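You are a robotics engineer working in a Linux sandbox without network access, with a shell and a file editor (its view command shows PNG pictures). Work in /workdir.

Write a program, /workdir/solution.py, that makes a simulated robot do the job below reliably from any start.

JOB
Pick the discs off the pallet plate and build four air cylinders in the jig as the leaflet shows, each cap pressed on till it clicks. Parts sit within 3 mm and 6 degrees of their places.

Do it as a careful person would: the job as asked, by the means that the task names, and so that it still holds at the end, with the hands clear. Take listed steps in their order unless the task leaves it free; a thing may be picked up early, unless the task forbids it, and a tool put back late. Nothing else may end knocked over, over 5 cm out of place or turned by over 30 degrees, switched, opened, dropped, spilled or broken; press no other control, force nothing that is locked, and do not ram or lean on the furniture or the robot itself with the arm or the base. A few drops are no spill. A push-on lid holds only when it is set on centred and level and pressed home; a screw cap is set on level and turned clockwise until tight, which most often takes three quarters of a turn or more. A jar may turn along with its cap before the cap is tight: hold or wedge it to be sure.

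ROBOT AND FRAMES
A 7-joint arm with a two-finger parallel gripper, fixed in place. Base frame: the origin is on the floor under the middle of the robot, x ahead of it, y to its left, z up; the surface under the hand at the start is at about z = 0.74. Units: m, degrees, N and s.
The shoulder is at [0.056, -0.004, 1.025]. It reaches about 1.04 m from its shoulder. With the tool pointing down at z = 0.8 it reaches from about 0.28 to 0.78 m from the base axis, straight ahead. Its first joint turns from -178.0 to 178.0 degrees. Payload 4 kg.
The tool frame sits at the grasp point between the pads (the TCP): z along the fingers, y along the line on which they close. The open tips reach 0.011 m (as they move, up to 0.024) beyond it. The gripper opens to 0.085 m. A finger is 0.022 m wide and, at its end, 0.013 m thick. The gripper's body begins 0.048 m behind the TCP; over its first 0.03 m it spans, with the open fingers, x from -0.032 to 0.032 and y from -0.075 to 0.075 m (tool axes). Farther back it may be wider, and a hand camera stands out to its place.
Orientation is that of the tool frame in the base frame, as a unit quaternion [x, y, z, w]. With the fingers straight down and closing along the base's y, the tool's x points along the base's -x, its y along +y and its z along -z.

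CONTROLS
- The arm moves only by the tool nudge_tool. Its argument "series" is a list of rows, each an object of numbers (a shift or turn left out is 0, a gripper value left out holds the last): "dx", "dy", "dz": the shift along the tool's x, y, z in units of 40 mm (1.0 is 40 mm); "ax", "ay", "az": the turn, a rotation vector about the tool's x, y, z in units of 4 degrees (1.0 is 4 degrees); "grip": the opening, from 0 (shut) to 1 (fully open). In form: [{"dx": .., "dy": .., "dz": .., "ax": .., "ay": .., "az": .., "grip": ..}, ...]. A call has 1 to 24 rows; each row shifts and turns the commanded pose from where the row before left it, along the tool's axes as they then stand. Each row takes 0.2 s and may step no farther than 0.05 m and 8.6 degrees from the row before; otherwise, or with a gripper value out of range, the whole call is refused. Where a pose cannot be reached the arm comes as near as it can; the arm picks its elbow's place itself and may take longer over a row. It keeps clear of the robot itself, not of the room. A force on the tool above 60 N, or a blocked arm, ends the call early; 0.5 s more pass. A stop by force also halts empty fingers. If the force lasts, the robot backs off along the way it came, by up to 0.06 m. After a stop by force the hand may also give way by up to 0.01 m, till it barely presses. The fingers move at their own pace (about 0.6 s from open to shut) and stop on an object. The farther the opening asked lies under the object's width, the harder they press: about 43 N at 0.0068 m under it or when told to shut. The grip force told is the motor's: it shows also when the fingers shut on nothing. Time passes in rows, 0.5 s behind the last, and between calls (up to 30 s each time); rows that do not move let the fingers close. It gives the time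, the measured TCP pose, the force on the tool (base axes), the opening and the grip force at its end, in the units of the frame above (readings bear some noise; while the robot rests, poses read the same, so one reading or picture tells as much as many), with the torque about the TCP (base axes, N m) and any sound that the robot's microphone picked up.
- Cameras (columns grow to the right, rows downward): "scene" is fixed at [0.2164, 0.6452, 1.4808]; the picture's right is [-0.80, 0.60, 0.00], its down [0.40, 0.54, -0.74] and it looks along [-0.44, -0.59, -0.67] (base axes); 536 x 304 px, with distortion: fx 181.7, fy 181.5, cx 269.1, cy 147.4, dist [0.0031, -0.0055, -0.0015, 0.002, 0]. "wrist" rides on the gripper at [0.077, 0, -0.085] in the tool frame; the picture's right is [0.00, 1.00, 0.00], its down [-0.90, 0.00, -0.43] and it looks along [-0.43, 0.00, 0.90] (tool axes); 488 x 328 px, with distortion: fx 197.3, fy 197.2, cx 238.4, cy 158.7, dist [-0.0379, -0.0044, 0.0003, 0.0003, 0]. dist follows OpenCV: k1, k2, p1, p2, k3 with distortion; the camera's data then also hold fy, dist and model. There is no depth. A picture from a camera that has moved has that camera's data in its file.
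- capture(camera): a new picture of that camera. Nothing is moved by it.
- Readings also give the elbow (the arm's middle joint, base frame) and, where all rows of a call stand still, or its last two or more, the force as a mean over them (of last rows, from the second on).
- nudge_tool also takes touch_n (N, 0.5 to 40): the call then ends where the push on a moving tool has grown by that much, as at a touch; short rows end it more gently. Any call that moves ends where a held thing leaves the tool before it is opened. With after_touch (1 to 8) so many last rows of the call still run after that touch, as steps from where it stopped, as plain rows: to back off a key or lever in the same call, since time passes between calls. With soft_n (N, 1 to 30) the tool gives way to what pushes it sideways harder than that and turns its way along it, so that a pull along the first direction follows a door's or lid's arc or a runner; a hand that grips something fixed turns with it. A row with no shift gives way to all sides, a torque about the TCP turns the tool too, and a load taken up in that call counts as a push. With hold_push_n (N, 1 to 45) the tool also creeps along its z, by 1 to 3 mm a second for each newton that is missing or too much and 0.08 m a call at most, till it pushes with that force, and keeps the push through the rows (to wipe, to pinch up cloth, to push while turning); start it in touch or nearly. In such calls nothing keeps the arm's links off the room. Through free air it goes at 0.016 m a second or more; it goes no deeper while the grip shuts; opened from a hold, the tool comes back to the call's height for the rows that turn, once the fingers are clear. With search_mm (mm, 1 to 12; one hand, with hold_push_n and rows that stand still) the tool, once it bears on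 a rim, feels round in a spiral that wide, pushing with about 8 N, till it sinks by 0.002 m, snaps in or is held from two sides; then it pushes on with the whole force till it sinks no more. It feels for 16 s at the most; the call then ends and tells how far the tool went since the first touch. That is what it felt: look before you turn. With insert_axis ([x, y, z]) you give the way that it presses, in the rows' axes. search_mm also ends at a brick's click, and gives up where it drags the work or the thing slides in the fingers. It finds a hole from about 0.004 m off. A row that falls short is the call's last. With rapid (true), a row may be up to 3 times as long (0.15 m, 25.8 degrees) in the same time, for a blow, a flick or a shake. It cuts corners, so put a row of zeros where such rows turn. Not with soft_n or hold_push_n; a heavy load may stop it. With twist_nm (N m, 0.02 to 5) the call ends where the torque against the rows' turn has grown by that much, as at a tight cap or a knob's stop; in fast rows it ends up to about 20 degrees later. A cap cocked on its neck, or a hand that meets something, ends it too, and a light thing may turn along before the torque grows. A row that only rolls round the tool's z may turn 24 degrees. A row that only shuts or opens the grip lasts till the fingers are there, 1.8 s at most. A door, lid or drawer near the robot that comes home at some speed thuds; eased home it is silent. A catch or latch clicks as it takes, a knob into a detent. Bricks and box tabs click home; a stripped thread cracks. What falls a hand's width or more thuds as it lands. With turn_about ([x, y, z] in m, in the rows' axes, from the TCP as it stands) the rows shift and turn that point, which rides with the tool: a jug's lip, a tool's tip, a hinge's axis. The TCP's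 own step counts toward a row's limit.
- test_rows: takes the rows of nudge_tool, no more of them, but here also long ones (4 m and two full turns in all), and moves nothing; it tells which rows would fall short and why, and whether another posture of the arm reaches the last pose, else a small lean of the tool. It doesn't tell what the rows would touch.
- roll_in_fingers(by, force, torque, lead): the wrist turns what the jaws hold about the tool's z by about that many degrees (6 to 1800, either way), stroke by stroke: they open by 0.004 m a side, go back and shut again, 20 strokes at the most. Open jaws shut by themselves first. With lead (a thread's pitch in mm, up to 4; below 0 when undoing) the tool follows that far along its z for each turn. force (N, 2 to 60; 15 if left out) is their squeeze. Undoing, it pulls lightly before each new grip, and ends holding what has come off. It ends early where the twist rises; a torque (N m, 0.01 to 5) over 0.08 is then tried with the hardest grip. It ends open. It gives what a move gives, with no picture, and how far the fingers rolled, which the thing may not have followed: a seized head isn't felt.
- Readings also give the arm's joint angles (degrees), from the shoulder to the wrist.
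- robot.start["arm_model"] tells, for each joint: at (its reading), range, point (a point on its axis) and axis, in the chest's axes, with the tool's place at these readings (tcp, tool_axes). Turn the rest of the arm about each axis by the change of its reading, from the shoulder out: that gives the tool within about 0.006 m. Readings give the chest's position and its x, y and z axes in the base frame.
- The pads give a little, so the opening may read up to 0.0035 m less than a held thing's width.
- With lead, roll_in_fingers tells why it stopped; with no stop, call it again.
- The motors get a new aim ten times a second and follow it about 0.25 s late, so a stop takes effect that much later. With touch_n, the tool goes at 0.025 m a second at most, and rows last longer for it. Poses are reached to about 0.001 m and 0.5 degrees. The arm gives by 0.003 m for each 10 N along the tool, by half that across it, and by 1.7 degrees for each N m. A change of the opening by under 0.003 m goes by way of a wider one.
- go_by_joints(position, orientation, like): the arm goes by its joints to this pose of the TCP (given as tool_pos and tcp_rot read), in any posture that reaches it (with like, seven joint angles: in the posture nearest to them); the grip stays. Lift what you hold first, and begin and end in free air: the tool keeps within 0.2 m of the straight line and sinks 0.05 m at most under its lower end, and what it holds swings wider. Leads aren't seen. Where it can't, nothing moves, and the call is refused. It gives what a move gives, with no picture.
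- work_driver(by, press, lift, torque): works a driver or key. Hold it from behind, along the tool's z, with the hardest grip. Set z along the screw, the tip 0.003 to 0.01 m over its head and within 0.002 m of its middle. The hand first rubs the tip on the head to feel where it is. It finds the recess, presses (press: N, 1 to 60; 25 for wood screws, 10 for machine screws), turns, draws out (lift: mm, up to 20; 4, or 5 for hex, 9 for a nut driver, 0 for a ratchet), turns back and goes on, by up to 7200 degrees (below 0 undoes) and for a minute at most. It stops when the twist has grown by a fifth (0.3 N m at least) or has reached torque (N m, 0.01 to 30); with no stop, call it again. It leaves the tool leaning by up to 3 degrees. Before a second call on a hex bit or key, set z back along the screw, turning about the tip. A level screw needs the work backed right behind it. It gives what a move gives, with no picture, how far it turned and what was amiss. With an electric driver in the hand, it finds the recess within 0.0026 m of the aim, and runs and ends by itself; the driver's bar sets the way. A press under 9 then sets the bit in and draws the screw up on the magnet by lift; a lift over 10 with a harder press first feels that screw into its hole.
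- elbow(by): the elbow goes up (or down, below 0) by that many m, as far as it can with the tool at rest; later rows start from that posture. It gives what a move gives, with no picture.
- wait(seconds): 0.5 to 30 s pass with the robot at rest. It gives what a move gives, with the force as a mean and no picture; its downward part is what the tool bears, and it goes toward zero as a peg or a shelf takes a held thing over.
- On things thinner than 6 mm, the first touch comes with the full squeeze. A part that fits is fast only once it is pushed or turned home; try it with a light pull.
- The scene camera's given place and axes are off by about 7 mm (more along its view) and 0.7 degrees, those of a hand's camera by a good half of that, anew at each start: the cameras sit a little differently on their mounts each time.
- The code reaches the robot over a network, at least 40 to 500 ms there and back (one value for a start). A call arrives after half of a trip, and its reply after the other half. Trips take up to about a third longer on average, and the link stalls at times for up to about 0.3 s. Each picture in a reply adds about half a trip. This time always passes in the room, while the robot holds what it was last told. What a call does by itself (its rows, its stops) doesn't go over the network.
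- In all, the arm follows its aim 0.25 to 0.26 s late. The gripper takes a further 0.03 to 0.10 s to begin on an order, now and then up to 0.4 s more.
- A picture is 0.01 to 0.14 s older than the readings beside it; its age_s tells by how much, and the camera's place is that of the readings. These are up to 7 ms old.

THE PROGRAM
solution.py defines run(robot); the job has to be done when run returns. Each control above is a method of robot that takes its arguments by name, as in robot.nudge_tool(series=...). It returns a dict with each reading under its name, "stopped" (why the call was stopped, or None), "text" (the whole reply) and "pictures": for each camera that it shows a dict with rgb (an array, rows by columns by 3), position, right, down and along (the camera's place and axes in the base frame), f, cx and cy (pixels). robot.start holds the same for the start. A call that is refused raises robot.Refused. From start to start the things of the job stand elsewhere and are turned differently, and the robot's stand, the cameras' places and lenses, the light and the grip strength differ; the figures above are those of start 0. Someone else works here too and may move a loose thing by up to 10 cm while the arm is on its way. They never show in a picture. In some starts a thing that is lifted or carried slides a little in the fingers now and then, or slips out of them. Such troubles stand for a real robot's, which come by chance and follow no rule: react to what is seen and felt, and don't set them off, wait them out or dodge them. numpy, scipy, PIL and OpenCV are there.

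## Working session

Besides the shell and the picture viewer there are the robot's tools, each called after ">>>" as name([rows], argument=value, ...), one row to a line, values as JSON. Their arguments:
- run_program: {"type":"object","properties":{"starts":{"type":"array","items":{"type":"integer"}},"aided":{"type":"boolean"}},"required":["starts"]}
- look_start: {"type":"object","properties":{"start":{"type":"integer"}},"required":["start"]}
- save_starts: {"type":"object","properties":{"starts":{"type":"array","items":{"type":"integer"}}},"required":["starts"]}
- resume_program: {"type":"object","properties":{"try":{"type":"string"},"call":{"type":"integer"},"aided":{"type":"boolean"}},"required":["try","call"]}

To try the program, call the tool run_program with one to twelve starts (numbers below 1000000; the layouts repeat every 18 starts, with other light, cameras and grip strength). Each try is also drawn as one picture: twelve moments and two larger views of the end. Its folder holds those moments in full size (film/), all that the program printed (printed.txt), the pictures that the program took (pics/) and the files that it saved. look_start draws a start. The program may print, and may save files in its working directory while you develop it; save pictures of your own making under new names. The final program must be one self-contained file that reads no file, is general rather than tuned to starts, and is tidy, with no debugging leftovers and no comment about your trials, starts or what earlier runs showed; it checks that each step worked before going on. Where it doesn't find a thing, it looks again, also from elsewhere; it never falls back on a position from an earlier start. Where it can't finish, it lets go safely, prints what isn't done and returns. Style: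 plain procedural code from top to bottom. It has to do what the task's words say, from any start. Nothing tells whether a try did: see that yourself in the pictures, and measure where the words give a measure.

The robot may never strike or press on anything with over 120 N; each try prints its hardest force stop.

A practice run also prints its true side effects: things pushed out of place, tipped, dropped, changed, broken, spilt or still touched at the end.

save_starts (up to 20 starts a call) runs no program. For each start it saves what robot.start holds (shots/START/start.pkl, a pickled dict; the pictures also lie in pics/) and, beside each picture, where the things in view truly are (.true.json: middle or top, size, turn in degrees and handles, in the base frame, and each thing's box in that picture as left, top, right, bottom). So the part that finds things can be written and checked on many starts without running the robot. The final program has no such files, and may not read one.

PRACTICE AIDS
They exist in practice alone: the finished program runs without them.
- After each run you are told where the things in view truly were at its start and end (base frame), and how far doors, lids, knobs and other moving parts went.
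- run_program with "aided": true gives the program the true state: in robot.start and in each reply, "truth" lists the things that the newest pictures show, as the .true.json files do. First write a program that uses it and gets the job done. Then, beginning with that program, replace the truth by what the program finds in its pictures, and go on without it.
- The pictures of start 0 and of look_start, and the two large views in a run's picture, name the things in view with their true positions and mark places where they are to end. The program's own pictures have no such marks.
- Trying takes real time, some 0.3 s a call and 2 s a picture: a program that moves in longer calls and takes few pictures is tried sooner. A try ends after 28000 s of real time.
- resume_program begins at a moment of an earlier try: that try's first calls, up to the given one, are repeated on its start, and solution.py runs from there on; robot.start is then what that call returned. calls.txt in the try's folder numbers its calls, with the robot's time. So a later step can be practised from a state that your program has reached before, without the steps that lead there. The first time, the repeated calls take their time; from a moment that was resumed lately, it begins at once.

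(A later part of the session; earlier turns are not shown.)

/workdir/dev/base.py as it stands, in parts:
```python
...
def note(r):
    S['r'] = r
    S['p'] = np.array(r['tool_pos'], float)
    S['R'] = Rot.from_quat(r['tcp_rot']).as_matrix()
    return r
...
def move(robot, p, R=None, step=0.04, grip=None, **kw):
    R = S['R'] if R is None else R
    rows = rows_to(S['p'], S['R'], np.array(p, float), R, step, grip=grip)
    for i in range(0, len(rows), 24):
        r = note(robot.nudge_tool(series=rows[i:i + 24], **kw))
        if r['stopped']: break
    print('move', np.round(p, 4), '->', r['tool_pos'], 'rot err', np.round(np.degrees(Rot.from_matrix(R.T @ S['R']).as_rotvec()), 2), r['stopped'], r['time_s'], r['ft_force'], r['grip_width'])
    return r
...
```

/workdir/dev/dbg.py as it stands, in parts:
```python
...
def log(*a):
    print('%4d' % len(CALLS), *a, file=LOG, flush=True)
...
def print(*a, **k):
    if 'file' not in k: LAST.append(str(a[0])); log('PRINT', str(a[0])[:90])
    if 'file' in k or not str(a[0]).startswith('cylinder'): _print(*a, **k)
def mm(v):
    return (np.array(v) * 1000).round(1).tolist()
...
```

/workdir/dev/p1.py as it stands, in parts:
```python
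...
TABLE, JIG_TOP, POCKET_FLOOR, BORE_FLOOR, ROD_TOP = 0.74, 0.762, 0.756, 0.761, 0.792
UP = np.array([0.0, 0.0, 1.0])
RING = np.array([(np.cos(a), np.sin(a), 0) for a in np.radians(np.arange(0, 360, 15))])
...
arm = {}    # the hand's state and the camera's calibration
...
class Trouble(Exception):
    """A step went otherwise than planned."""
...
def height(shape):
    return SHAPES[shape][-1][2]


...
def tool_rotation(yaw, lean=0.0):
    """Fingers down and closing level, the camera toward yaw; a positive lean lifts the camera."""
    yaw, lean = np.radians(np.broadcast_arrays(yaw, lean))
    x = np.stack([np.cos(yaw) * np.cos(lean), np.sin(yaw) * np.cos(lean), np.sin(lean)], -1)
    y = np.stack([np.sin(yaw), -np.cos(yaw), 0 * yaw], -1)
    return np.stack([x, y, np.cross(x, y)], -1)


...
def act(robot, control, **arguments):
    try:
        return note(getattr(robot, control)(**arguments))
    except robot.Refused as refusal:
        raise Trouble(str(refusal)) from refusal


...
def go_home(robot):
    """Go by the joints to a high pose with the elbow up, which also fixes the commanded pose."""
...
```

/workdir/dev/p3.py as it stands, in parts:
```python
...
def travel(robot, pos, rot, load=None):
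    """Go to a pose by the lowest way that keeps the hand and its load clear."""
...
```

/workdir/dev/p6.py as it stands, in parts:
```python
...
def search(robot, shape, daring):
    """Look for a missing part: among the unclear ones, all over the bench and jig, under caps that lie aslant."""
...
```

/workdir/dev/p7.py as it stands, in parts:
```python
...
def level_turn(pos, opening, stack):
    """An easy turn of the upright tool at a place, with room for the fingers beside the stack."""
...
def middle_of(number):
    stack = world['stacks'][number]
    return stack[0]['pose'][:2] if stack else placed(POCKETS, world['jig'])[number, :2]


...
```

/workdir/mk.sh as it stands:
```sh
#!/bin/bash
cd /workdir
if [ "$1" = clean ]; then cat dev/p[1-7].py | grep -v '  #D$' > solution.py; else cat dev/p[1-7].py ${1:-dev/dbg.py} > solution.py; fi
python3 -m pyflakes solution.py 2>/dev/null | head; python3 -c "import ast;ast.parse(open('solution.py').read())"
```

```bash
cd /workdir; ls -la runs/*/dump.pkl dev/cache.pkl 2>/dev/null | wc -l; du -sh runs dev; sed -n '/^ 45[0-9] find/,/^ 494/p' runs/028_start56/log.txt | cut -c1-170; sed -n '476,495p' runs/028_start56/calls.txt | cut -c1-120; sed -n '/^  71 grasp/,/^ 200/p' runs/028_start68/log.txt | grep -v -E "elbow|picked|fit " | cut -c1-150 | head -42
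```

```text
11
656M	runs
316K	dev
476 895.8 s nudge_tool
477 897.1 s nudge_tool
478 898.2 s nudge_tool
479 899.1 s nudge_tool
480 900.0 s nudge_tool
481 901.8 s nudge_tool
482 903.7 s nudge_tool
483 904.8 s nudge_tool
484 906.6 s nudge_tool
485 907.7 s nudge_tool
486 908.9 s nudge_tool
487 909.9 s nudge_tool
488 910.8 s nudge_tool
489 911.6 s nudge_tool
490 913.7 s nudge_tool
491 915.7 s nudge_tool
492 916.8 s nudge_tool
493 917.9 s nudge_tool
494 919.1 s nudge_tool
495 920.6 s nudge_tool
  71 grasp red disc [9, 188, 59] T0 L0.50 err[0.2, 0.6, 0.5] T0 -> cost 0.0 direct 1 bite 11.0 open 54 yaw 135 lean 0 roll 0 (3.8s)
  81     stop: touch [561.6, 55.9, 795.4] [-0.4, -0.5, 0.2] 40.0
  83 SEAT DISC [561.5, 55.3, 826.5]
  86     stop: touch [563.1, 57.5, 810.7] [-0.3, 0.2, 0.6] 23.8
  88 PRINT cylinder 1, disc: the disc is not down in its pocket
  88 TROUBLE cylinder 1, disc: the disc is not down in its pocket [561.2, 57.0, 860.6] 23.8 [0.0, 38.0, -10.0, 90.0, 8.0, 53.0, 107.0]
 105 find 4views 5s: blue cap [40, -35, 20] T0 L0.39 | red disc [-38, 38, 29] T0 L0.51 | silver spring [-20, 50, 31] T55 L0.20
 105    tests 1di 0.45/0.90 r 1ot 0.51/6.31 [0.001, -0.001, 0.002] 2sh 0.04/0.01 s 3di -0.00/0.01 s 4di 0.09/0.01 s
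 105 check 
 105 grasp red disc [-38, 38, 29] T0 L0.51 err[-0.0, 0.9, -2.5] T10 -> cost 0.7 direct 1 bite 11.0 open 54 yaw 22 lean 0 roll 0 (4.0s)
 115     stop: touch [561.9, 58.3, 790.6] [0.0, -0.3, 0.6] 40.0
 117 FITTED red disc [-38, 39, 28] T0 L0.51
 124 find 2views 0s: black short disc [71, 187, 57] T0 L0.41
 124 grasp black short disc [71, 187, 57] T0 L0.41 err[0.0, -0.5, 0.0] T0 -> cost 0.4 direct 1 bite 11.0 open 54 yaw -90 lean 0 roll 0 (2.9s)
 133     stop: touch [561.5, -16.4, 789.0] [0.3, -0.3, -0.1] 40.1
 135 FITTED black short disc [-38, -37, 27] T0 L0.41
 142 find 2views 1s: silver disc [70, 312, 59] T0 L0.28
 142 grasp silver disc [70, 312, 59] T0 L0.28 err[-0.7, -0.9, 0.5] T0 -> cost 2.0 direct 1 bite 8.0 open 54 yaw 0 lean 0 roll 0 (2.6s)
 153     stop: touch [636.3, 58.8, 802.6] [-1.1, -0.3, 0.0] 39.1
 155     stop: touch [637.8, 58.7, 803.1] [-0.5, -0.5, 1.2] 39.1
 157     stop: touch [637.9, 58.7, 801.5] [0.5, -0.2, 0.8] 39.1
 159     stop: touch [636.0, 59.9, 801.6] [-0.8, -0.5, 0.2] 39.1
 161     stop: touch [634.4, 57.8, 799.0] [0.6, 0.1, -0.8] 39.1
 163     stop: touch [636.1, 57.3, 796.2] [-0.2, 0.4, -0.2] 39.1
 165     stop: touch [635.9, 56.9, 796.2] [-1.1, 1.3, 0.3] 39.1
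 165 PRINT cylinder 3, disc: the disc did not go in
 165 TROUBLE cylinder 3, disc: the disc did not go in [635.9, 56.9, 796.2] 39.1 [-5.0, 53.0, -21.0, 75.0, 20.0, 56.0, -20.0]
 171     stop: touch [497.7, 179.9, 780.4] [-0.4, 1.2, -0.8] 39.1
 173 set down silver disc [-100, 160, 12] T0 L0.28
 187 find 4views 8s: blue cap [40, -35, 20] T0 L0.40 | silver piston [-71, 72, 21] T34 L0.21
 187    tests 1di* 0.53/0.96 r 2sh* 0.48/0.97 b 3di -0.01/0.01 s 4di 0.08/0.01 s
 187 check L0.51 err[0.6, -0.8, 0.5] T0 | L0.50 err[0.6, -0.7, 0.0] T0
 198 find 3views 1s: silver disc [-100, 160, 13] T0 L0.37
 198 grasp silver disc [-100, 160, 13] T0 L0.37 err[-0.2, -0.3, 0.5] T0 -> cost 0.4 direct 1 bite 11.0 open 54 yaw 29 lean 0 roll 0 (4.1s)
 208     stop: touch [636.7, 57.1, 790.8] [0.7, 1.5, -0.1] 40.1
 210 FITTED silver disc [37, 37, 28] T0 L0.37
 225 find 4views 6s: blue cap [40, -35, 20] T0 L0.39
 225    tests 1di* 0.53/0.96 r 2sh* 0.52/0.99 b 3di* 0.26/0.65 s 4di 0.08/0.01 s
 225 check L0.51 err[0.7, -0.8, 0.5] T0 | L0.50 err[0.9, -0.6, 0.0] T0 | L0.22 err[-0.2, -0.8, 0.5] T0
 225 grasp blue cap [40, -35, 20] T0 L0.39 err[0.2, -0.7, -1.0] T4 -> cost 11.6 direct 0 bite 0.6 open 54 yaw -97 lean 39 roll 0 (3.7s)
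 238     stop: touch [480.9, -131.8, 768.8] [0.2, 0.1, 0.6] 39.8
 240 set down blue cap [-121, -159, 4] T0 L0.39
```

```bash
cd /workdir; grep -n -B14 -A3 "PRESSED True 2" runs/028_start56/log.txt | cut -c1-170; ls runs/*/dump.pkl | tr '\n' ' '; ls dev/cache.pkl; sed -n '/^ 240 set/,/^ 33[0-9]/p' runs/028_start68/log.txt | grep -v -E "elbow|picked|fit |tests|check" | cut -c1-150 | head -24;  sed -n '/^  97 /,/^ 135/p' runs/028_start75/log.txt | grep -v -E "elbow|picked|fit " | cut -c1-150 | head -12; grep -h "PRESSED True 2" runs/02[58]*/log.txt | cut -c1-100
```

```text
112- 448     ['heard: snap']
113- 453 PRESSED True 1 [(777.0, 10.6), (776.9, 12.3)]
114- 454     elbow [-10.0, 33.0, -36.0, 107.0, 25.0, 48.0, 66.0] -> [7.0, 28.0, -10.0, 108.0, 7.0, 44.0, 84.0]
115- 461     elbow 0 -> [-16.0, 37.0, 26.0, 110.0, -24.0, 39.0, -19.0]
116- 465 find 3views 1s: blue cap [-80, -315, 4] T0 L0.40
117- 465 grasp blue cap [-80, -315, 4] T0 L0.40 err[-0.7, -0.1, 0.0] T0 -> cost 0.3 direct 1 bite 6.5 open 54 yaw -22 lean 0 roll 0 (3.2s)
118- 466     elbow [-3.0, 43.0, 46.0, 108.0, -41.0, 47.0, -79.0] -> [-17.0, 37.0, 24.0, 108.0, -23.0, 40.0, -96.0]
119- 471 picked width 39.6 in hand [2.0, -0.0, 18.7] joints [-42.0, 39.0, -10.0, 108.0, 12.0, 34.0, 1.0]
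120- 471 fit cap 2
121- 475     stop: touch [460.6, 32.8, 807.6] [-0.4, -0.2, -0.2] 39.6
122- 477 FITTED blue cap [-37, -38, 38] T0 L0.40
123- 482     ['heard: snap']
124- 484 PRINT cylinder 2, cap: the arm fell short of its aim
125- 484 TROUBLE cylinder 2, cap: the arm fell short of its aim [462.3, 31.8, 809.3] 16.6 [-2.0, 33.0, -8.0, 113.0, 8.0, 34.0, -42.0]
126: 494 PRESSED True 2 [(776.8, 17.7)]
127- 502     elbow 0 -> [-3.0, 49.0, -7.0, 79.0, 6.0, 53.0, 114.0]
128- 508 find 3views 2s: blue cap [118, -51, 4] T0 L0.40
129- 508 grasp blue cap [118, -51, 4] T0 L0.40 err[-0.4, -0.6, 0.0] T0 -> cost 0.2 direct 1 bite 6.5 open 54 yaw -29 lean 0 roll 0 (3.9s)
runs/018_start21/dump.pkl runs/018_start50/dump.pkl runs/019_start27/dump.pkl runs/019_start34/dump.pkl runs/020_start27/dump.pkl runs/020_start34/dump.pkl runs/021_start27/dump.pkl runs/021_start34/dump.pkl runs/028_start63/dump.pkl runs/028_start73/dump.pkl dev/cache.pkl
 240 set down blue cap [-121, -159, 4] T0 L0.39
 248 find 2views 1s: red disc [9, 313, 59] T0 L0.46
 248 grasp red disc [9, 313, 59] T0 L0.46 err[0.2, -0.6, 0.5] T0 -> cost 0.3 direct 1 bite 11.0 open 54 yaw 14 lean 0 roll 0 (3.4s)
 258     stop: touch [638.1, -18.7, 804.6] [0.5, -0.2, 0.3] 32.2
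 260     stop: touch [639.4, -18.6, 804.3] [-0.6, -0.3, 0.2] 32.2
 262     stop: touch [638.3, -17.2, 804.3] [0.1, 0.0, 0.1] 31.6
 264     stop: touch [636.9, -17.0, 804.3] [-0.4, -1.0, 0.9] 31.6
 266     stop: touch [636.4, -18.0, 804.3] [0.2, -0.7, 0.9] 32.0
 268     stop: touch [637.0, -18.6, 804.2] [-0.5, 0.6, 0.7] 31.8
 270     stop: touch [638.9, -20.2, 804.3] [-0.7, 0.4, 0.5] 32.5
 270 PRINT cylinder 4, disc: the disc did not go in
 270 TROUBLE cylinder 4, disc: the disc did not go in [638.9, -20.2, 804.3] 32.5 [-11.0, 52.0, -17.0, 75.0, 16.0, 56.0, 6.0]
 283 find 3views 11s: blue cap [-24, -121, 6] T6 L0.48 | red disc [39, -38, 29] T0 L0.54 | silver piston [146, -100, 16] T0 L0.47 | silver spring [110
 323 find 3views 2s: black piston [200, -196, 16] T0 L0.42
 323 grasp black piston [200, -196, 16] T0 L0.42 err[-0.1, -0.4, 0.5] T0 -> cost 4.2 direct 0 bite 10.8 open 24 yaw 22 lean 29 roll 0 (1.4s)
  97     stop: touch [510.0, -67.4, 793.0] [0.1, 0.1, 0.5] 39.6
  99 SEAT DISC [511.3, -66.8, 823.2]
 102     stop: touch [511.0, -66.4, 808.3] [-0.2, -1.0, 1.8] 23.4
 104 PRINT cylinder 2, short disc: the disc is not down in its pocket
 104 TROUBLE cylinder 2, short disc: the disc is not down in its pocket [511.5, -67.7, 857.1] 23.4 [10.0, 34.0, 28.0, 101.0, -20.0, 50.0, -3.0]
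 121 find 4views 9s: black short disc [-38, -38, 29] T7 L0.47
 121    tests 1di* 0.53/0.99 r 2sh 0.40/0.90 b 2ot 0.47/7.55 [-0.001, 0.001, 0.003] 3di -0.01/0.00 s 4di -0.01/0.02 s
 121 check L0.53 err[0.2, -0.3, -0.5] T2
 121 grasp black short disc [-38, -38, 29] T7 L0.47 err[-0.3, 0.1, -0.5] T10 -> cost 0.3 direct 1 bite 11.0 open 54 yaw -7 lean -7 roll 0 (2.7s)
 129     stop: touch [512.7, -68.2, 788.6] [0.5, -0.6, 1.3] 39.3
 131 FITTED black short disc [-37, -38, 27] T0 L0.47
 138 find 2views 1s: silver disc [72, 314, 59] T0 L0.21
 493 PRESSED True 2 [(775.2, 13.6), (776.8, 15.0)]
 512 PRESSED True 2 [(775.2, 10.5), (776.8, 14.8)]
 803 PRESSED True 2 [(776.2, 7.0), (776.9, 13.0)]
 580 PRESSED True 2 [(774.5, 7.8), (774.5, 8.3)]
 494 PRESSED True 2 [(776.8, 17.7)]
 464 PRESSED True 2 [(774.4, 12.0), (774.5, 11.3)]
 728 PRESSED True 2 [(775.5, 13.0), (776.9, 14.4)]
 507 PRESSED True 2 [(775.8, 12.6), (776.9, 13.9)]
 492 PRESSED True 2 [(777.0, 15.4)]
 528 PRESSED True 2 [(776.0, 12.3), (776.8, 13.5)]
```

```bash
cd /workdir; grep -h -E "PULL" runs/*/log.txt | cut -c1-170 | head -12; grep -l PULL runs/*/log.txt; ls dev/*.md notes* 2>/dev/null; grep -h -B9 "PRESSED True 2" runs/028_start63/log.txt runs/028_start71/log.txt runs/025_start58/log.txt runs/025_start66/log.txt runs/025_start80/log.txt | grep -E "touch|snap|PRESSED|picked" | cut -c1-110
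```

```text
 426     ['heard: snap']
 431 PRESSED True 1 [(776.8, 11.4), (776.9, 13.8)]
 448 picked width 39.6 in hand [0.8, -0.0, 19.9] joints [-26.0, 58.0, -0.0, 62.0, 0.0, 60.0, 26.0]
 452     stop: touch [412.9, 33.9, 808.4] [-0.8, -0.1, -0.5] 39.6
 459     ['heard: snap']
 464 PRESSED True 2 [(774.4, 12.0), (774.5, 11.3)]
 474 PRESSED True 1 [(777.1, 7.6), (777.0, 8.8)]
 491 picked width 40.1 in hand [3.1, -0.0, 19.4] joints [-53.0, 56.0, -20.0, 70.0, 15.0, 51.0, 29.0]
 495     stop: touch [557.4, -117.9, 800.3] [-0.1, -0.5, 0.2] 40.1
 502     ['heard: snap']
 507 PRESSED True 2 [(775.8, 12.6), (776.9, 13.9)]
 457     ['heard: snap']
 462 PRESSED True 1 [(776.7, 13.6), (776.7, 11.1)]
 477 picked width 39.9 in hand [0.2, -0.0, 20.9] joints [-21.0, 69.0, 6.0, 37.0, -6.0, 75.0, -21.0]
 481     stop: touch [463.0, -17.3, 807.0] [0.5, 0.0, 0.1] 39.9
 488     ['heard: snap']
 493 PRESSED True 2 [(775.2, 13.6), (776.8, 15.0)]
 473     ['heard: snap']
 478 PRESSED True 1 [(777.1, 8.5), (777.1, 9.4)]
 496 picked width 39.8 in hand [-2.6, 0.0, 19.3] joints [-0.0, 72.0, 21.0, 32.0, -20.0, 79.0, -147.0]
 500     stop: touch [563.5, -19.3, 808.0] [-0.1, 0.7, 0.5] 39.8
 507     ['heard: snap']
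 512 PRESSED True 2 [(775.2, 10.5), (776.8, 14.8)]
 544     stop: touch [560.2, 140.2, 764.1] [0.2, -0.8, 0.5] 39.5
 564 picked width 39.6 in hand [0.7, -0.0, 19.2] joints [-19.0, 70.0, -1.0, 32.0, 1.0, 78.0, 18.0]
 568     stop: touch [609.7, -68.9, 800.9] [0.9, -0.1, 0.1] 39.6
 575     ['heard: snap']
 580 PRESSED True 2 [(774.5, 7.8), (774.5, 8.3)]
```

View /workdir/runs/028_start56/film.png

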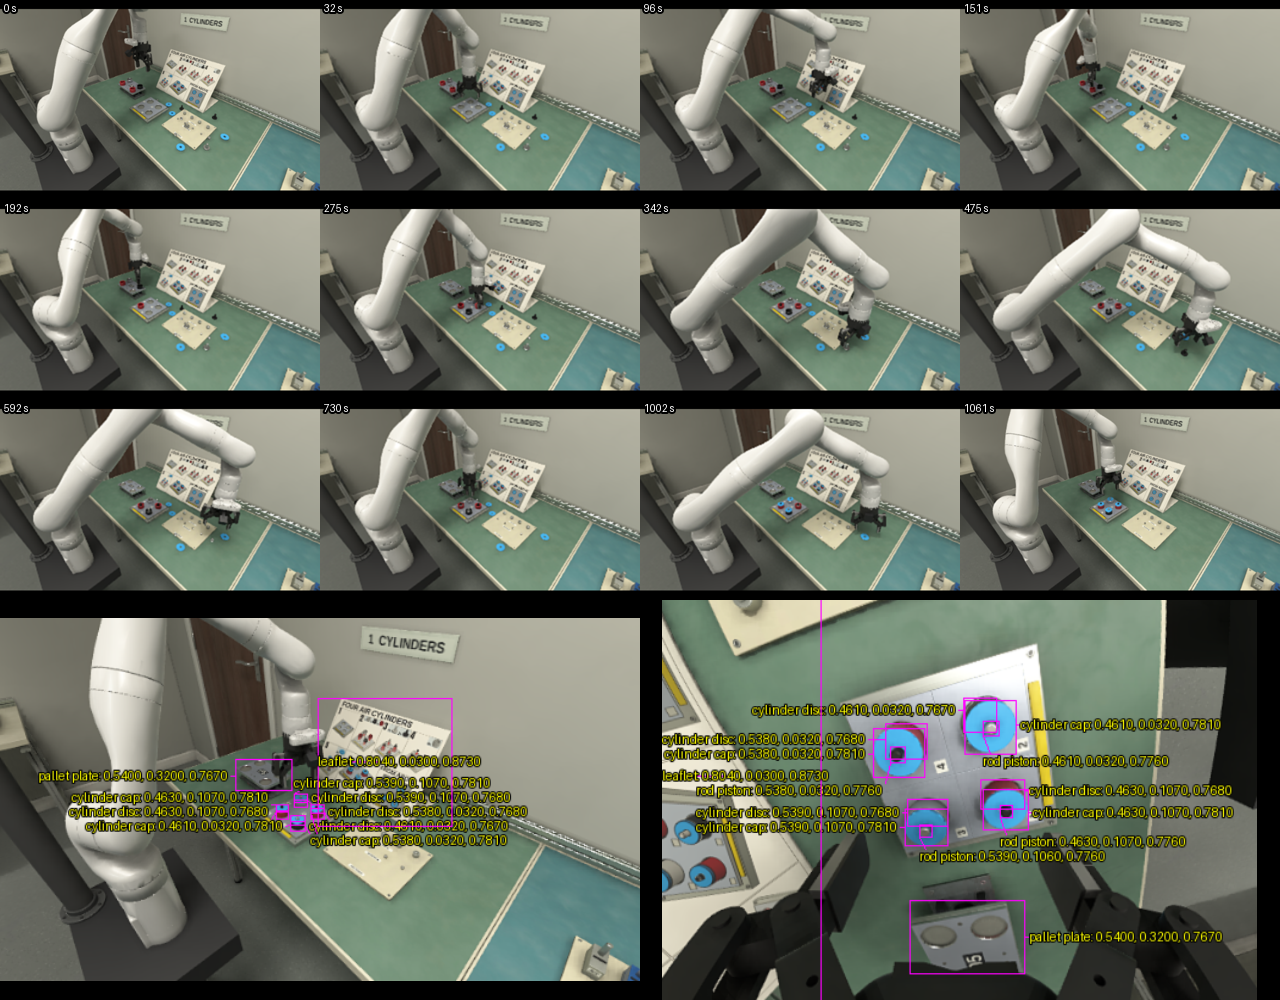

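```bash
cd /workdir; grep -h PULL runs/*/printed.txt | head -12 | cut -c1-200; tail -1 runs/028_start56/calls.txt; tail -1 runs/028_start63/calls.txt
```

```text
579 1061.1 s nudge_tool
543 1012.5 s nudge_tool
```

```bash
cd /workdir
cat > dev/x1.py <<'E'
def run(robot):
    arm.update(clicks=0,load=None); note(robot.start); arm['aim'],arm['aim_rot']=arm['pos'],arm['rot']; go_home(robot)
    R=np.random.default_rng(1); E=[]; foot=np.array([0,0,0.033])
    for k in range(24):
        P=np.array([R.uniform(.41,.69),R.uniform(-.12,.1),0.86]); rot=tool_rotation(R.uniform(-100,100))
        move(robot,P+[R.uniform(-.1,.1),R.choice([-.2,.2]),0.03],tool_rotation(R.uniform(-100,100)))
        if k%3==0: move(robot,arm['aim']-0.008*UP,step=0.002,touch=3)
        if abs(arm['joints'][2])>35: act(robot,'elbow',by=0.3)
        err=lambda:(arm['pos']+arm['rot']@foot-P-rot@foot)[:2]*1e3
        move(robot,P+0.03*UP,rot); e0=err()
        move(robot,P+0.012*UP,rot,0.01); e1=err(); c=np.r_[-e1/1e3,0]*(k%2)
        move(robot,P+c+0.004*UP,rot,0.01); e2=err(); c=c+np.r_[-e2/1e3,0]*(k%2)*0.5
        move(robot,P+c-0.001*UP,rot,0.002,touch=3); e3=err()
        E.append(np.r_[e0,e1,e2,e3])
    E=np.array(E); np.set_printoptions(precision=1,suppress=True,linewidth=150)
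    print(E[::2]); print(np.linalg.norm(E[1::2].reshape(-1,4,2),axis=2).T)
E
./mk.sh dev/x1.py
```

```text
(no output)
```

>>> run_program(starts=[68], aided=true)

```text
start 68: the program ran to its end; ended at 240 s after 129 calls; force stops 0; side effects: none; picture: runs/029_start68/film.png
truly, at the start (base frame, m): cylinder disc middle [0.609, 0.333, 0.798], turned -90.0 degrees; rod piston middle [0.8, -0.176, 0.755], turned 92.0 degrees; cylinder disc middle [0.671, 0.207, 0.797], turned -90.0 degrees; rod piston middle [0.747, -0.081, 0.755], turned -47.0 degrees; cylinder disc middle [0.671, 0.333, 0.798], turned -90.0 degrees; rod piston middle [0.649, -0.387, 0.755], turned -162.0 degrees; return spring middle [0.636, -0.183, 0.753], turned -127.0 degrees; cylinder disc middle [0.609, 0.207, 0.798], turned -90.0 degrees; rod piston middle [0.864, -0.198, 0.755], turned 107.0 degrees; return spring middle [0.67, -0.084, 0.745], turned 25.0 degrees; cylinder cap middle [0.575, -0.102, 0.744], turned 36.0 degrees; cylinder cap middle [0.75, -0.362, 0.748], turned -80.0 degrees; cylinder cap middle [0.658, -0.24, 0.752], turned 90.0 degrees; cylinder cap middle [0.64, -0.015, 0.761], turned -122.0 degrees; pallet plate middle [0.64, 0.27, 0.767], turned 0.0 degrees
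truly, at the end (base frame, m): rod piston middle [0.8, -0.176, 0.755], turned 92.0 degrees; rod piston middle [0.747, -0.081, 0.755], turned -47.0 degrees; return spring middle [0.71, 0.058, 0.745], turned 160.0 degrees; rod piston middle [0.649, -0.387, 0.755], turned -162.0 degrees; return spring middle [0.636, -0.183, 0.753], turned -127.0 degrees; cylinder disc middle [0.609, 0.207, 0.798], turned -90.0 degrees; rod piston middle [0.864, -0.198, 0.755], turned 107.0 degrees; return spring middle [0.67, -0.084, 0.745], turned 25.0 degrees; cylinder cap middle [0.575, -0.102, 0.744], turned 36.0 degrees; cylinder cap middle [0.75, -0.362, 0.748], turned -80.0 degrees; cylinder cap middle [0.658, -0.24, 0.752], turned 90.0 degrees; cylinder cap middle [0.64, -0.015, 0.761], turned -122.0 degrees; pallet plate middle [0.64, 0.27, 0.767], turned 0.0 degrees
[[-0.8  3.9 -0.1  2.1  0.5  0.9  0.9 -0. ]
 [-0.4 -1.2  0.3 -1.8 -0.9 -0.4  1.1 -0.4]
 [ 1.9  1.5 -0.   0.1 -0.9  0.6 -0.6 -0.6]
 [ 0.7 -1.2  0.2 -0.8 -0.4 -0.3  0.   0.7]
 [-0.7  0.6 -1.5  0.5 -1.4 -0.7 -0.2 -0.7]
 [-1.   0.2  0.2  0.4 -0.5  0.1  0.6  0.1]
 [ 0.4  1.  -0.3  1.3  0.6 -0.4  0.1 -0.1]
 [-0.9 -0.8 -0.3  0.1  0.  -0.6  0.2 -0.9]
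 [-0.2  1.2 -0.3  0.1  0.3 -0.1  0.1 -0.7]
 [-2.7 -1.5 -1.8 -1.1 -1.1  0.2 -0.7 -0.3]
 [ 2.7 -2.3  2.1 -1.1  1.3 -0.   0.1  0.1]
 [-1.5 -0.4 -0.6 -1.1  0.5  0.3  0.5 -0.5]]
[[2.2 1.7 2.2 1.2 1.7 0.5 0.5 2.4 1.7 1.3 3.  2.7]
 [1.7 1.6 2.5 1.2 0.9 0.2 0.9 1.2 1.1 1.7 0.8 0.3]
 [0.9 1.5 1.1 0.9 0.2 1.2 0.8 1.  1.7 1.1 0.5 1.2]
 [1.8 1.3 2.  0.9 0.4 1.2 1.1 1.4 1.  1.6 1.4 0.5]]
```

```bash
cd /workdir; cat > dev/x1.py <<'E'
def fit(robot, part, number):
    held=part['in_hand']; foot=held[:3]-held[3:]*height(part['shape'])/2
    rot=level_turn(np.r_[middle_of(number),POCKET_FLOOR+foot[2]],0.052,[]); origin=np.r_[middle_of(number),0]-rot@foot
    travel(robot,origin+0.79*UP,rot,part); mm=lambda v:(np.array(v)*1e3).round(1).tolist()
    for k,r in enumerate((0.0015,0.002,0.002,0.0025,0.003,0.0015,0.002,0.003,0.004,0.0)):
        s=r*RING[(k*7)%24]; move(robot,origin+s+0.77*UP,rot); move(robot,origin+s+0.752*UP,rot,0.002,touch=3); a=mm(arm['pos']-origin)
        t=robot.nudge_tool(series=[{}],hold_push_n=10,search_mm=4); note(t); b=mm(arm['pos']-origin)
        L=[l for l in t['text'].split('\n') if 'feel' in l or 'search' in l or 'sank' in l or 'felt' in l]
        z=arm['pos'].copy(); r2=robot.nudge_tool(series=[{'dz':-0.125}]*3+[{}]*5); note(r2)
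        print(a,b,'F',t['ft_force'],'rise',mm(arm['pos']-z),mm(arm['opening']),(str(t['stopped'])+' '.join(L))[:260 if k<2 else 110]); arm['aim']=arm['pos']
    raise Trouble('x')
def withdraw(robot): pass
def recover(robot): raise ValueError('end')
def report(): pass
E
./mk.sh dev/x1.py
```

```text
(no output)
```

>>> run_program(starts=[68], aided=true)

```text
start 68: the program ran to its end; ended at 273 s after 104 calls; force stops 0; side effects: cyl disc4 is still touched; picture: runs/030_start68/film.png
truly, at the start (base frame, m): cylinder disc middle [0.609, 0.333, 0.798], turned -90.0 degrees; rod piston middle [0.8, -0.176, 0.755], turned 92.0 degrees; cylinder disc middle [0.671, 0.207, 0.797], turned -90.0 degrees; rod piston middle [0.747, -0.081, 0.755], turned -47.0 degrees; cylinder disc middle [0.671, 0.333, 0.798], turned -90.0 degrees; rod piston middle [0.649, -0.387, 0.755], turned -162.0 degrees; return spring middle [0.636, -0.183, 0.753], turned -127.0 degrees; cylinder disc middle [0.609, 0.207, 0.798], turned -90.0 degrees; rod piston middle [0.864, -0.198, 0.755], turned 107.0 degrees; return spring middle [0.67, -0.084, 0.745], turned 25.0 degrees; cylinder cap middle [0.575, -0.102, 0.744], turned 36.0 degrees; cylinder cap middle [0.75, -0.362, 0.748], turned -80.0 degrees; cylinder cap middle [0.658, -0.24, 0.752], turned 90.0 degrees; cylinder cap middle [0.64, -0.015, 0.761], turned -122.0 degrees; pallet plate middle [0.64, 0.27, 0.767], turned 0.0 degrees
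truly, at the end (base frame, m): rod piston middle [0.8, -0.176, 0.755], turned 92.0 degrees; return spring middle [0.757, 0.056, 0.745], turned 145.0 degrees; rod piston middle [0.747, -0.081, 0.755], turned -47.0 degrees; return spring middle [0.71, 0.058, 0.745], turned 160.0 degrees; rod piston middle [0.649, -0.387, 0.755], turned -162.0 degrees; return spring middle [0.636, -0.183, 0.753], turned -127.0 degrees; cylinder disc middle [0.563, 0.055, 0.784], turned -91.0 degrees; rod piston middle [0.864, -0.198, 0.755], turned 107.0 degrees; return spring middle [0.67, -0.084, 0.745], turned 25.0 degrees; cylinder cap middle [0.575, -0.102, 0.744], turned 36.0 degrees; cylinder cap middle [0.75, -0.362, 0.748], turned -80.0 degrees; cylinder cap middle [0.658, -0.24, 0.752], turned 90.0 degrees; cylinder cap middle [0.64, -0.015, 0.761], turned -122.0 degrees; pallet plate middle [0.64, 0.27, 0.767], turned 0.0 degrees; leaflet middle [0.899, 0.095, 0.873], turned -92.0 degrees
[1.6, -1.8, 761.6] [-1.1, -0.7, 755.3] F [1.1, 0.8, 0.5] rise [0.3, -1.9, 15.6] 39.5 stopped in row 1: it sank and bears again, or is held from two sides; the commanded pose is now the measured onestopped in row 1: it sank and bears again, or is held from two sides; the commanded pose is now the measured one
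[-1.1, 4.3, 761.4] [-1.2, 0.3, 755.1] F [0.5, 0.8, 1.2] rise [1.1, 0.0, 14.5] 39.5 stopped in row 1: it sank and bears again, or is held from two sides; the commanded pose is now the measured onestopped in row 1: it sank and bears again, or is held from two sides; the commanded pose is now the measured one
[-1.6, -1.2, 761.3] [-0.7, -0.2, 756.1] F [1.4, 0.2, 0.7] rise [0.2, -1.1, 14.5] 39.5 stopped in row 1: it sank and bears again, or is held from two sides; the commanded pose is now the measured o
[2.2, -1.0, 761.1] [-0.2, 0.3, 755.2] F [-0.6, -0.2, 0.9] rise [-1.1, 0.9, 14.0] 39.3 stopped in row 1: it sank and bears again, or is held from two sides; the commanded pose is now the measured o
[2.8, 1.9, 761.2] [-1.1, 0.4, 755.2] F [0.4, 0.4, 1.5] rise [-0.2, -0.3, 14.4] 39.3 stopped in row 1: it sank and bears again, or is held from two sides; the commanded pose is now the measured o
[-1.0, -0.1, 755.1] [0.1, 1.5, 754.9] F [-3.4, -2.5, 8.4] rise [1.0, 1.3, 10.5] 39.3 None
cylinder 1, disc: the arm fell short of its aim
Stopped: end.
```

```bash
cd /workdir; cat > dev/t40.py <<'E'
import re,glob,sys,collections
C=collections.defaultdict(list)
for f in sorted(glob.glob(sys.argv[1]+'/log.txt')):
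    cur=None
    for l in open(f):
        if m:=re.match(r' *\d+ picked .* in hand \[.*, (\S+)\] joints',l): hz=float(m[1])
        if m:=re.match(r' *\d+ fit (.*) (\d)',l): cur=[m[1],m[2],[]]
        elif cur and (m:=re.search(r'stop: touch \[\S+, \S+, (\S+)\]',l)): cur[2].append(round(float(m[1])-hz-{'disc':12.5,'short disc':11,'piston':15.5,'spring':5.5,'cap':4}[cur[0]]))
        elif cur and re.search('FITTED|TROUBLE|SEAT',l): C[cur[0]].append('/'.join(str(z-700) for z in cur[2])+('!' if 'TROUBLE' in l else '')); cur=None
for k,v in C.items(): print(k,dict(collections.Counter(v)))
E
python3 dev/t40.py 'runs/02[58]*'
```

```text
disc {'65/65/65/64/65/65/65!': 1, '59/64/60/65/59/60/65!': 1, '56': 26, '!': 1, '61/61/61/55': 1, '60/65/65/65/65/60/64!': 1, '57': 3, '61/62/56': 1, '64/64/64/64/64/64/65!': 1, '64/65/65/64/64/64/64!': 1, '64/64/64/64/64/64/64!': 6, '62': 2, '55': 1, '70/71/69/69/67/64/64!': 1, '70/70/70/70/70/70/70!': 1}
short disc {'64/65/65/65/65/64/63!': 1, '56': 6, '57': 3, '61/62/62/56': 1, '61/56': 1, '61/62/62/62/61/62/62!': 1, '62': 2}
piston {'61': 31, '62': 3, '60': 3, '78': 1, '79/81/64': 1, '81/81/81/61': 1}
spring {'77': 9, '73': 1, '91/90/77': 1, '79': 2, '74': 2, '78': 13, '!': 1, '75': 6, '91/91/81': 1, '91/91/91/91/91/77': 1, '76': 4}
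cap {'79': 4, '82': 1, '88': 1, '80': 8, '86': 5, '85': 8, '87': 3, '84': 3, '78': 6, '77': 1, '76': 1, '83': 1}
```

```bash
cd /workdir && cat mk.sh && wc -l dev/p[1-7].py dev/dbg.py && cat dev/p7.py
```

```text
#!/bin/bash
cd /workdir
if [ "$1" = clean ]; then cat dev/p[1-7].py | grep -v '  #D$' > solution.py; else cat dev/p[1-7].py ${1:-dev/dbg.py} > solution.py; fi
python3 -m pyflakes solution.py 2>/dev/null | head; python3 -c "import ast;ast.parse(open('solution.py').read())"
  248 dev/p1.py
  228 dev/p2.py
  133 dev/p3.py
  191 dev/p4.py
  210 dev/p5.py
  233 dev/p6.py
  278 dev/p7.py
  121 dev/dbg.py
 1642 total
# ---------------------------------------------------------------- building

def level_turn(pos, opening, stack):
    """An easy turn of the upright tool at a place, with room for the fingers beside the stack."""
    rot = tool_rotation(np.arange(-180, 180, 15))
    spots = np.tile(pos, (len(rot), 1))
    others = [surface(part) for part in world['parts'] if part is not arm['load'] and not any(part is own for own in stack)]
    heights = painted(world['ground'], np.vstack(others)) if others else world['ground']
    cost = (3 * strain(spots, rot) + angle_between(rot[..., 0], arm['aim_rot'][:, 0]) / 180
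            + sum(3 * (clearance(heights, [opening], spots, rot, margin) < 0.001) for margin in (0.002, 0.006)))
    return rot[cost.argmin()]


def middle_of(number):
    stack = world['stacks'][number]
    return stack[0]['pose'][:2] if stack else placed(POCKETS, world['jig'])[number, :2]


def rim_of(number):
    return POCKET_FLOOR + height(CYLINDERS[number][0][0])


def seat_of(number, step):
    """The height at which the foot of a cylinder's part rests."""
    return (POCKET_FLOOR, BORE_FLOOR, BORE_FLOOR + 0.006, rim_of(number) - 0.004)[step]


def build_in(part, number):
    stack = world['stacks'][number]
    part['pose'][2:] = np.r_[seat_of(number, len(stack)) + height(part['shape']) / 2, UP]
    part['built'] = number
    stack.append(part)


def fit(robot, part, number):
    """Lower the held part into or onto a cylinder until it is seated or threaded, and let go."""
    shape, step, rim = part['shape'], STEPS[part['shape']], rim_of(number)
    held, width = part['in_hand'], 2 * HANDLES[shape][0]
    foot = held[:3] - held[3:] * height(shape) / 2
    entry = (JIG_TOP, rim, ROD_TOP, ROD_TOP)[step]
    end = max(seat_of(number, step), rim + tip_depth(width) - foot[2]) if step else POCKET_FLOOR
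    rot = level_turn(np.r_[middle_of(number), end + foot[2]], width + 0.012, world['stacks'][number])
    origin = np.r_[middle_of(number), 0] - rot @ foot
    travel(robot, origin + (max(entry, 0.775) + 0.016) * UP, rot, part)
    for shift in np.vstack([np.zeros(3), 0.002 * RING[::4]]):
        if shift.any():
            move(robot, origin + shift + (entry + 0.005) * UP, rot)
        touched = move(robot, origin + shift + (end - 0.004) * UP, rot, 0.002, touch=3)
        depth = entry + origin[2] - arm['pos'][2]
        if depth > (0.003 if step else -0.0015):
            break
    else:
        raise Trouble(f'the {shape} did not go in')
    if not touched or not holds(part):
        raise Trouble(f'the {shape} did not meet its seat')
    let_go(robot, part)
    if not step and depth < 0.004:
        seat_disc(robot, number)
    build_in(part, number)


def seat_disc(robot, number):
    """Push a disc that was let go on its pocket's bevel down with the fingertips, and feel that it is home."""
    opening = 0.024
    home = np.r_[middle_of(number), rim_of(number) + tip_depth(opening)]
    grip(robot, opening)
    move(robot, home + 0.012 * UP)
    move(robot, home - 0.004 * UP, step=0.002, touch=6)
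    gap = arm['pos'][2] - home[2]
    regain(robot)
    if gap > 0.0015:
        raise Trouble('the disc is not down in its pocket')


def press_cap(robot, number):
    """Press a cylinder's cap with the fingertips on both sides of the rod; tells whether it clicked and stays home."""
    stack, opening = world['stacks'][number], 0.017
    home = np.r_[stack[1]['pose'][:2], surface(stack[3])[:, 2].max() + tip_depth(opening)]
    rot = level_turn(home, opening, stack)
    grip(robot, opening)
    travel(robot, home + 0.028 * UP, rot)
    move(robot, home + 0.016 * UP, rot)
    if move(robot, home + 0.004 * UP, rot, 0.002, touch=3):
        home = arm['aim']
    for depth in (0.005, 0.005, 0.006, 0.006):
        earlier = arm['clicks']
        move(robot, home - depth * UP, rot, 0.0015)
        move(robot, home + 0.004 * UP, rot, 0.005)
        if 0 < earlier == arm['clicks']:
            break
    regain(robot)
    clicks, arm['clicks'] = arm['clicks'], 0
    return clicks > 0


def map_stacks():
    """Enter the discs and pistons in the jig into the map of floors."""
    map_fixtures()
    for stack in world['stacks']:
        if stack:
            points = surface(stack[0])
            bore = np.linalg.norm((points - stack[0]['pose'][:3])[:, :2], axis=1) < BORES['disc'][0]
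            points[bore, 2] = BORE_FLOOR + 0.006 * (len(stack) > 1)
            world['floor'] = painted(world['floor'], points)


def take_out(number):
    """Count a cylinder's topmost part as loose again."""
    part = world['stacks'][number].pop()
    del part['built']
    return part


def judge_seat(views, number):
    """Enter whether the views show a part of this step in its seat on a cylinder."""
    stack, step = world['stacks'][number], world['step']
    shape, colour = CYLINDERS[number][step]
    pose, value = fit_place(shape, 'changed', views, middle_of(number), seat_of(number, step), 0.002)
    part = {'shape': shape, 'colour': tint(shape, pose, views) if step < 2 else colour, 'pose': pose, 'likeness': value}
    changed = np.mean([view['changed'][covered(view, [surface(part)[::7]]) > 0].mean() for view in views])
    evidence = value - likeness(shape, 'plain', pose[None], world['before'], 0.8)[0] + changed / 2
    world['dbg'].append((number, shape, len(stack) > step, value, evidence, part['colour']))  #D
    if len(stack) > step and evidence < 0.18:
        forget(take_out(number))
    elif len(stack) == step and evidence > 0.2 and (step or part['colour'] == colour):
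        other, better = fit_leaning(shape, 'changed', views, pose, 0.01, np.arange(seat_of(number, step), ROD_TOP, 0.003))
        world['dbg'].append((number, 'other', False, better, angle_between(other[3:], UP), np.round(other[:3] - pose[:3], 3).tolist()))  #D
        centred = abs(other[5]) > 0.985 and np.linalg.norm(other[:2] - pose[:2]) < 0.0035
        if better < value + 0.02 or (step > 0 and (better < value + 0.05 or centred)):
            world['parts'] = [loose for loose in world['parts'] if not overlap(part, loose)] + [part]
            build_in(part, number)


def read_jig(views):
    """Find what is fitted and what lies loose on the jig, from how it has changed in this step."""
    step = world['step']
    for view, earlier in zip(views, world['before']):
        view['changed'] = changes(view, earlier)
    for number, stack in enumerate(world['stacks']):
        judge_seat(views, number)
        if 0 < len(stack) < 4:
            disc = stack[0]
            disc['pose'], disc['likeness'] = fit_place(disc['shape'], CUES[disc['colour']], views, disc['pose'],
                                                       POCKET_FLOOR, 0.003)
            for part in stack[1:]:
                part['pose'][:2] = disc['pose'][:2]
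    map_stacks()
    built = [surface(part)[::7] for stack in world['stacks'] for part in stack]
    done = [np.vstack([surface(part)[::7] for part in stack]) for stack in world['stacks'] if len(stack) > step]
    for view in views:
        jig, finished_ones = (cv2.dilate(covered(view, solids), np.ones((5, 5)))
                              for solids in (world['pieces']['jig'] + built, done))
        view['odd'] = np.where(jig, view['changed'] * (1 - finished_ones), view['odd'])
    if len(done) < 4:
        find_parts(views, (world['jig'][:2] - 0.095, world['jig'][:2] + 0.095), on_jig=True)


def check_jig(robot):
    """Look at the jig from the same places as before this step."""
    grip(robot, FULL_OPENING)
    views = []
    for earlier in world['before']:
        travel(robot, *earlier['stand'])
        views.append({**capture(robot), 'stand': earlier['stand']})
    read_jig(views)
    return views


def misfit(number):
    """Whether a part of the wrong colour has fallen into a cylinder."""
    return any(part['colour'] != colour for part, (_, colour) in zip(world['stacks'][number], CYLINDERS[number]))


def clear_out(robot, number, daring):
    """Take a cylinder's topmost part off and set it down on the mat."""
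    part = take_out(number)
    if lift(robot, part, daring):
        set_down(robot, part)


def finished(number):
    """Whether this step is done on a cylinder."""
    stack = world['stacks'][number]
    return len(stack) > world['step'] and not misfit(number) and (len(stack) < 4 or 'clicked' in stack[3])


def advance(robot, number, daring):
    """Do the next thing that this step needs on a cylinder."""
    stack, step = world['stacks'][number], world['step']
    shape, colour = CYLINDERS[number][step]
    in_the_way = [part for part in loose_parts() if np.linalg.norm(part['pose'][:2] - middle_of(number)) < 0.041
                  and (promise(part) > 0.15 or part['likeness'] > 0.33)]
    if wrong := list(filter(misfit, range(len(CYLINDERS)))):
        clear_out(robot, wrong[0], daring)
    elif in_the_way and (len(stack) > step or (in_the_way[0]['shape'], in_the_way[0]['colour']) != (shape, colour)):
        set_aside(robot, in_the_way[0], daring)
    elif len(stack) == step:
        if part := take(robot, shape, colour, daring, in_the_way):
            fit(robot, part, number)
    elif press_cap(robot, number):
        stack[3]['clicked'] = True
    else:
        clear_out(robot, number, daring)


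def add_part(robot, number):
    """Put this step's part on a cylinder, trying again after troubles."""
    troubles = world['searches'] = 0
    troubled = False
    for attempt in range(30):
        if not troubled and (finished(number) or world['searches'] > 3 or attempt > 24):
            return
        try:
            if troubled:
                recover(robot)
            else:
                advance(robot, number, troubles)
            troubled = False
        except Trouble as trouble:
            print(f'cylinder {number + 1}, {CYLINDERS[number][world["step"]][0]}: {trouble}')
            troubles, troubled = troubles + 1, True


def do_step(robot):
    """Do one step of the leaflet on all cylinders and see that it is done."""
    for _ in range(3):
        for number in range(len(CYLINDERS)):
            add_part(robot, number)
            if arm['load']:
                raise Trouble('a part could not be set down')
        try:
            views = check_jig(robot)
        except Trouble:
            regain(robot)
            continue
        if all(map(finished, range(len(CYLINDERS)))):
            world['before'] = views
            return
    raise Trouble('a step could not be finished')


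def withdraw(robot):
    """Put down what is still held and take the hand clear of the work."""
    if arm['load']:
        with suppress(Trouble):
            move(robot, np.r_[arm['aim'][:2], TABLE + 0.025], step=0.003, touch=3)
        with suppress(Trouble):
            let_go(robot, arm['load'])
    with suppress(Trouble):
        regain(robot)


def report():
    """Print what is left to do on each cylinder."""
    for number, (stack, wanted) in enumerate(zip(world['stacks'], CYLINDERS)):
        left = [f'fit the {colour} {shape}' for shape, colour in wanted[len(stack) - misfit(number):]]
        if not any('clicked' in part for part in stack):
            print(f'Not done on cylinder {number + 1}: {", ".join(left + ["press the cap home"])}.')


def run(robot):
    arm.update(clicks=0, load=None)
    world.update(parts=[], stacks=[[] for _ in CYLINDERS], vain=[], step=0, searches=0, disc_lost=False)
    world['dbg'] = []  #D
    note(robot.start)
    arm['aim'], arm['aim_rot'] = arm['pos'], arm['rot']
    set_up_camera(robot.start)
    try:
        go_home(robot)
        survey(robot)
        for step in range(4):
            world['step'] = step
            do_step(robot)
        print('All four cylinders are built.')
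    except (Trouble, ArithmeticError, LookupError, ValueError, cv2.error) as trouble:
        print(f'Stopped: {trouble}.')
        report()
    withdraw(robot)
```

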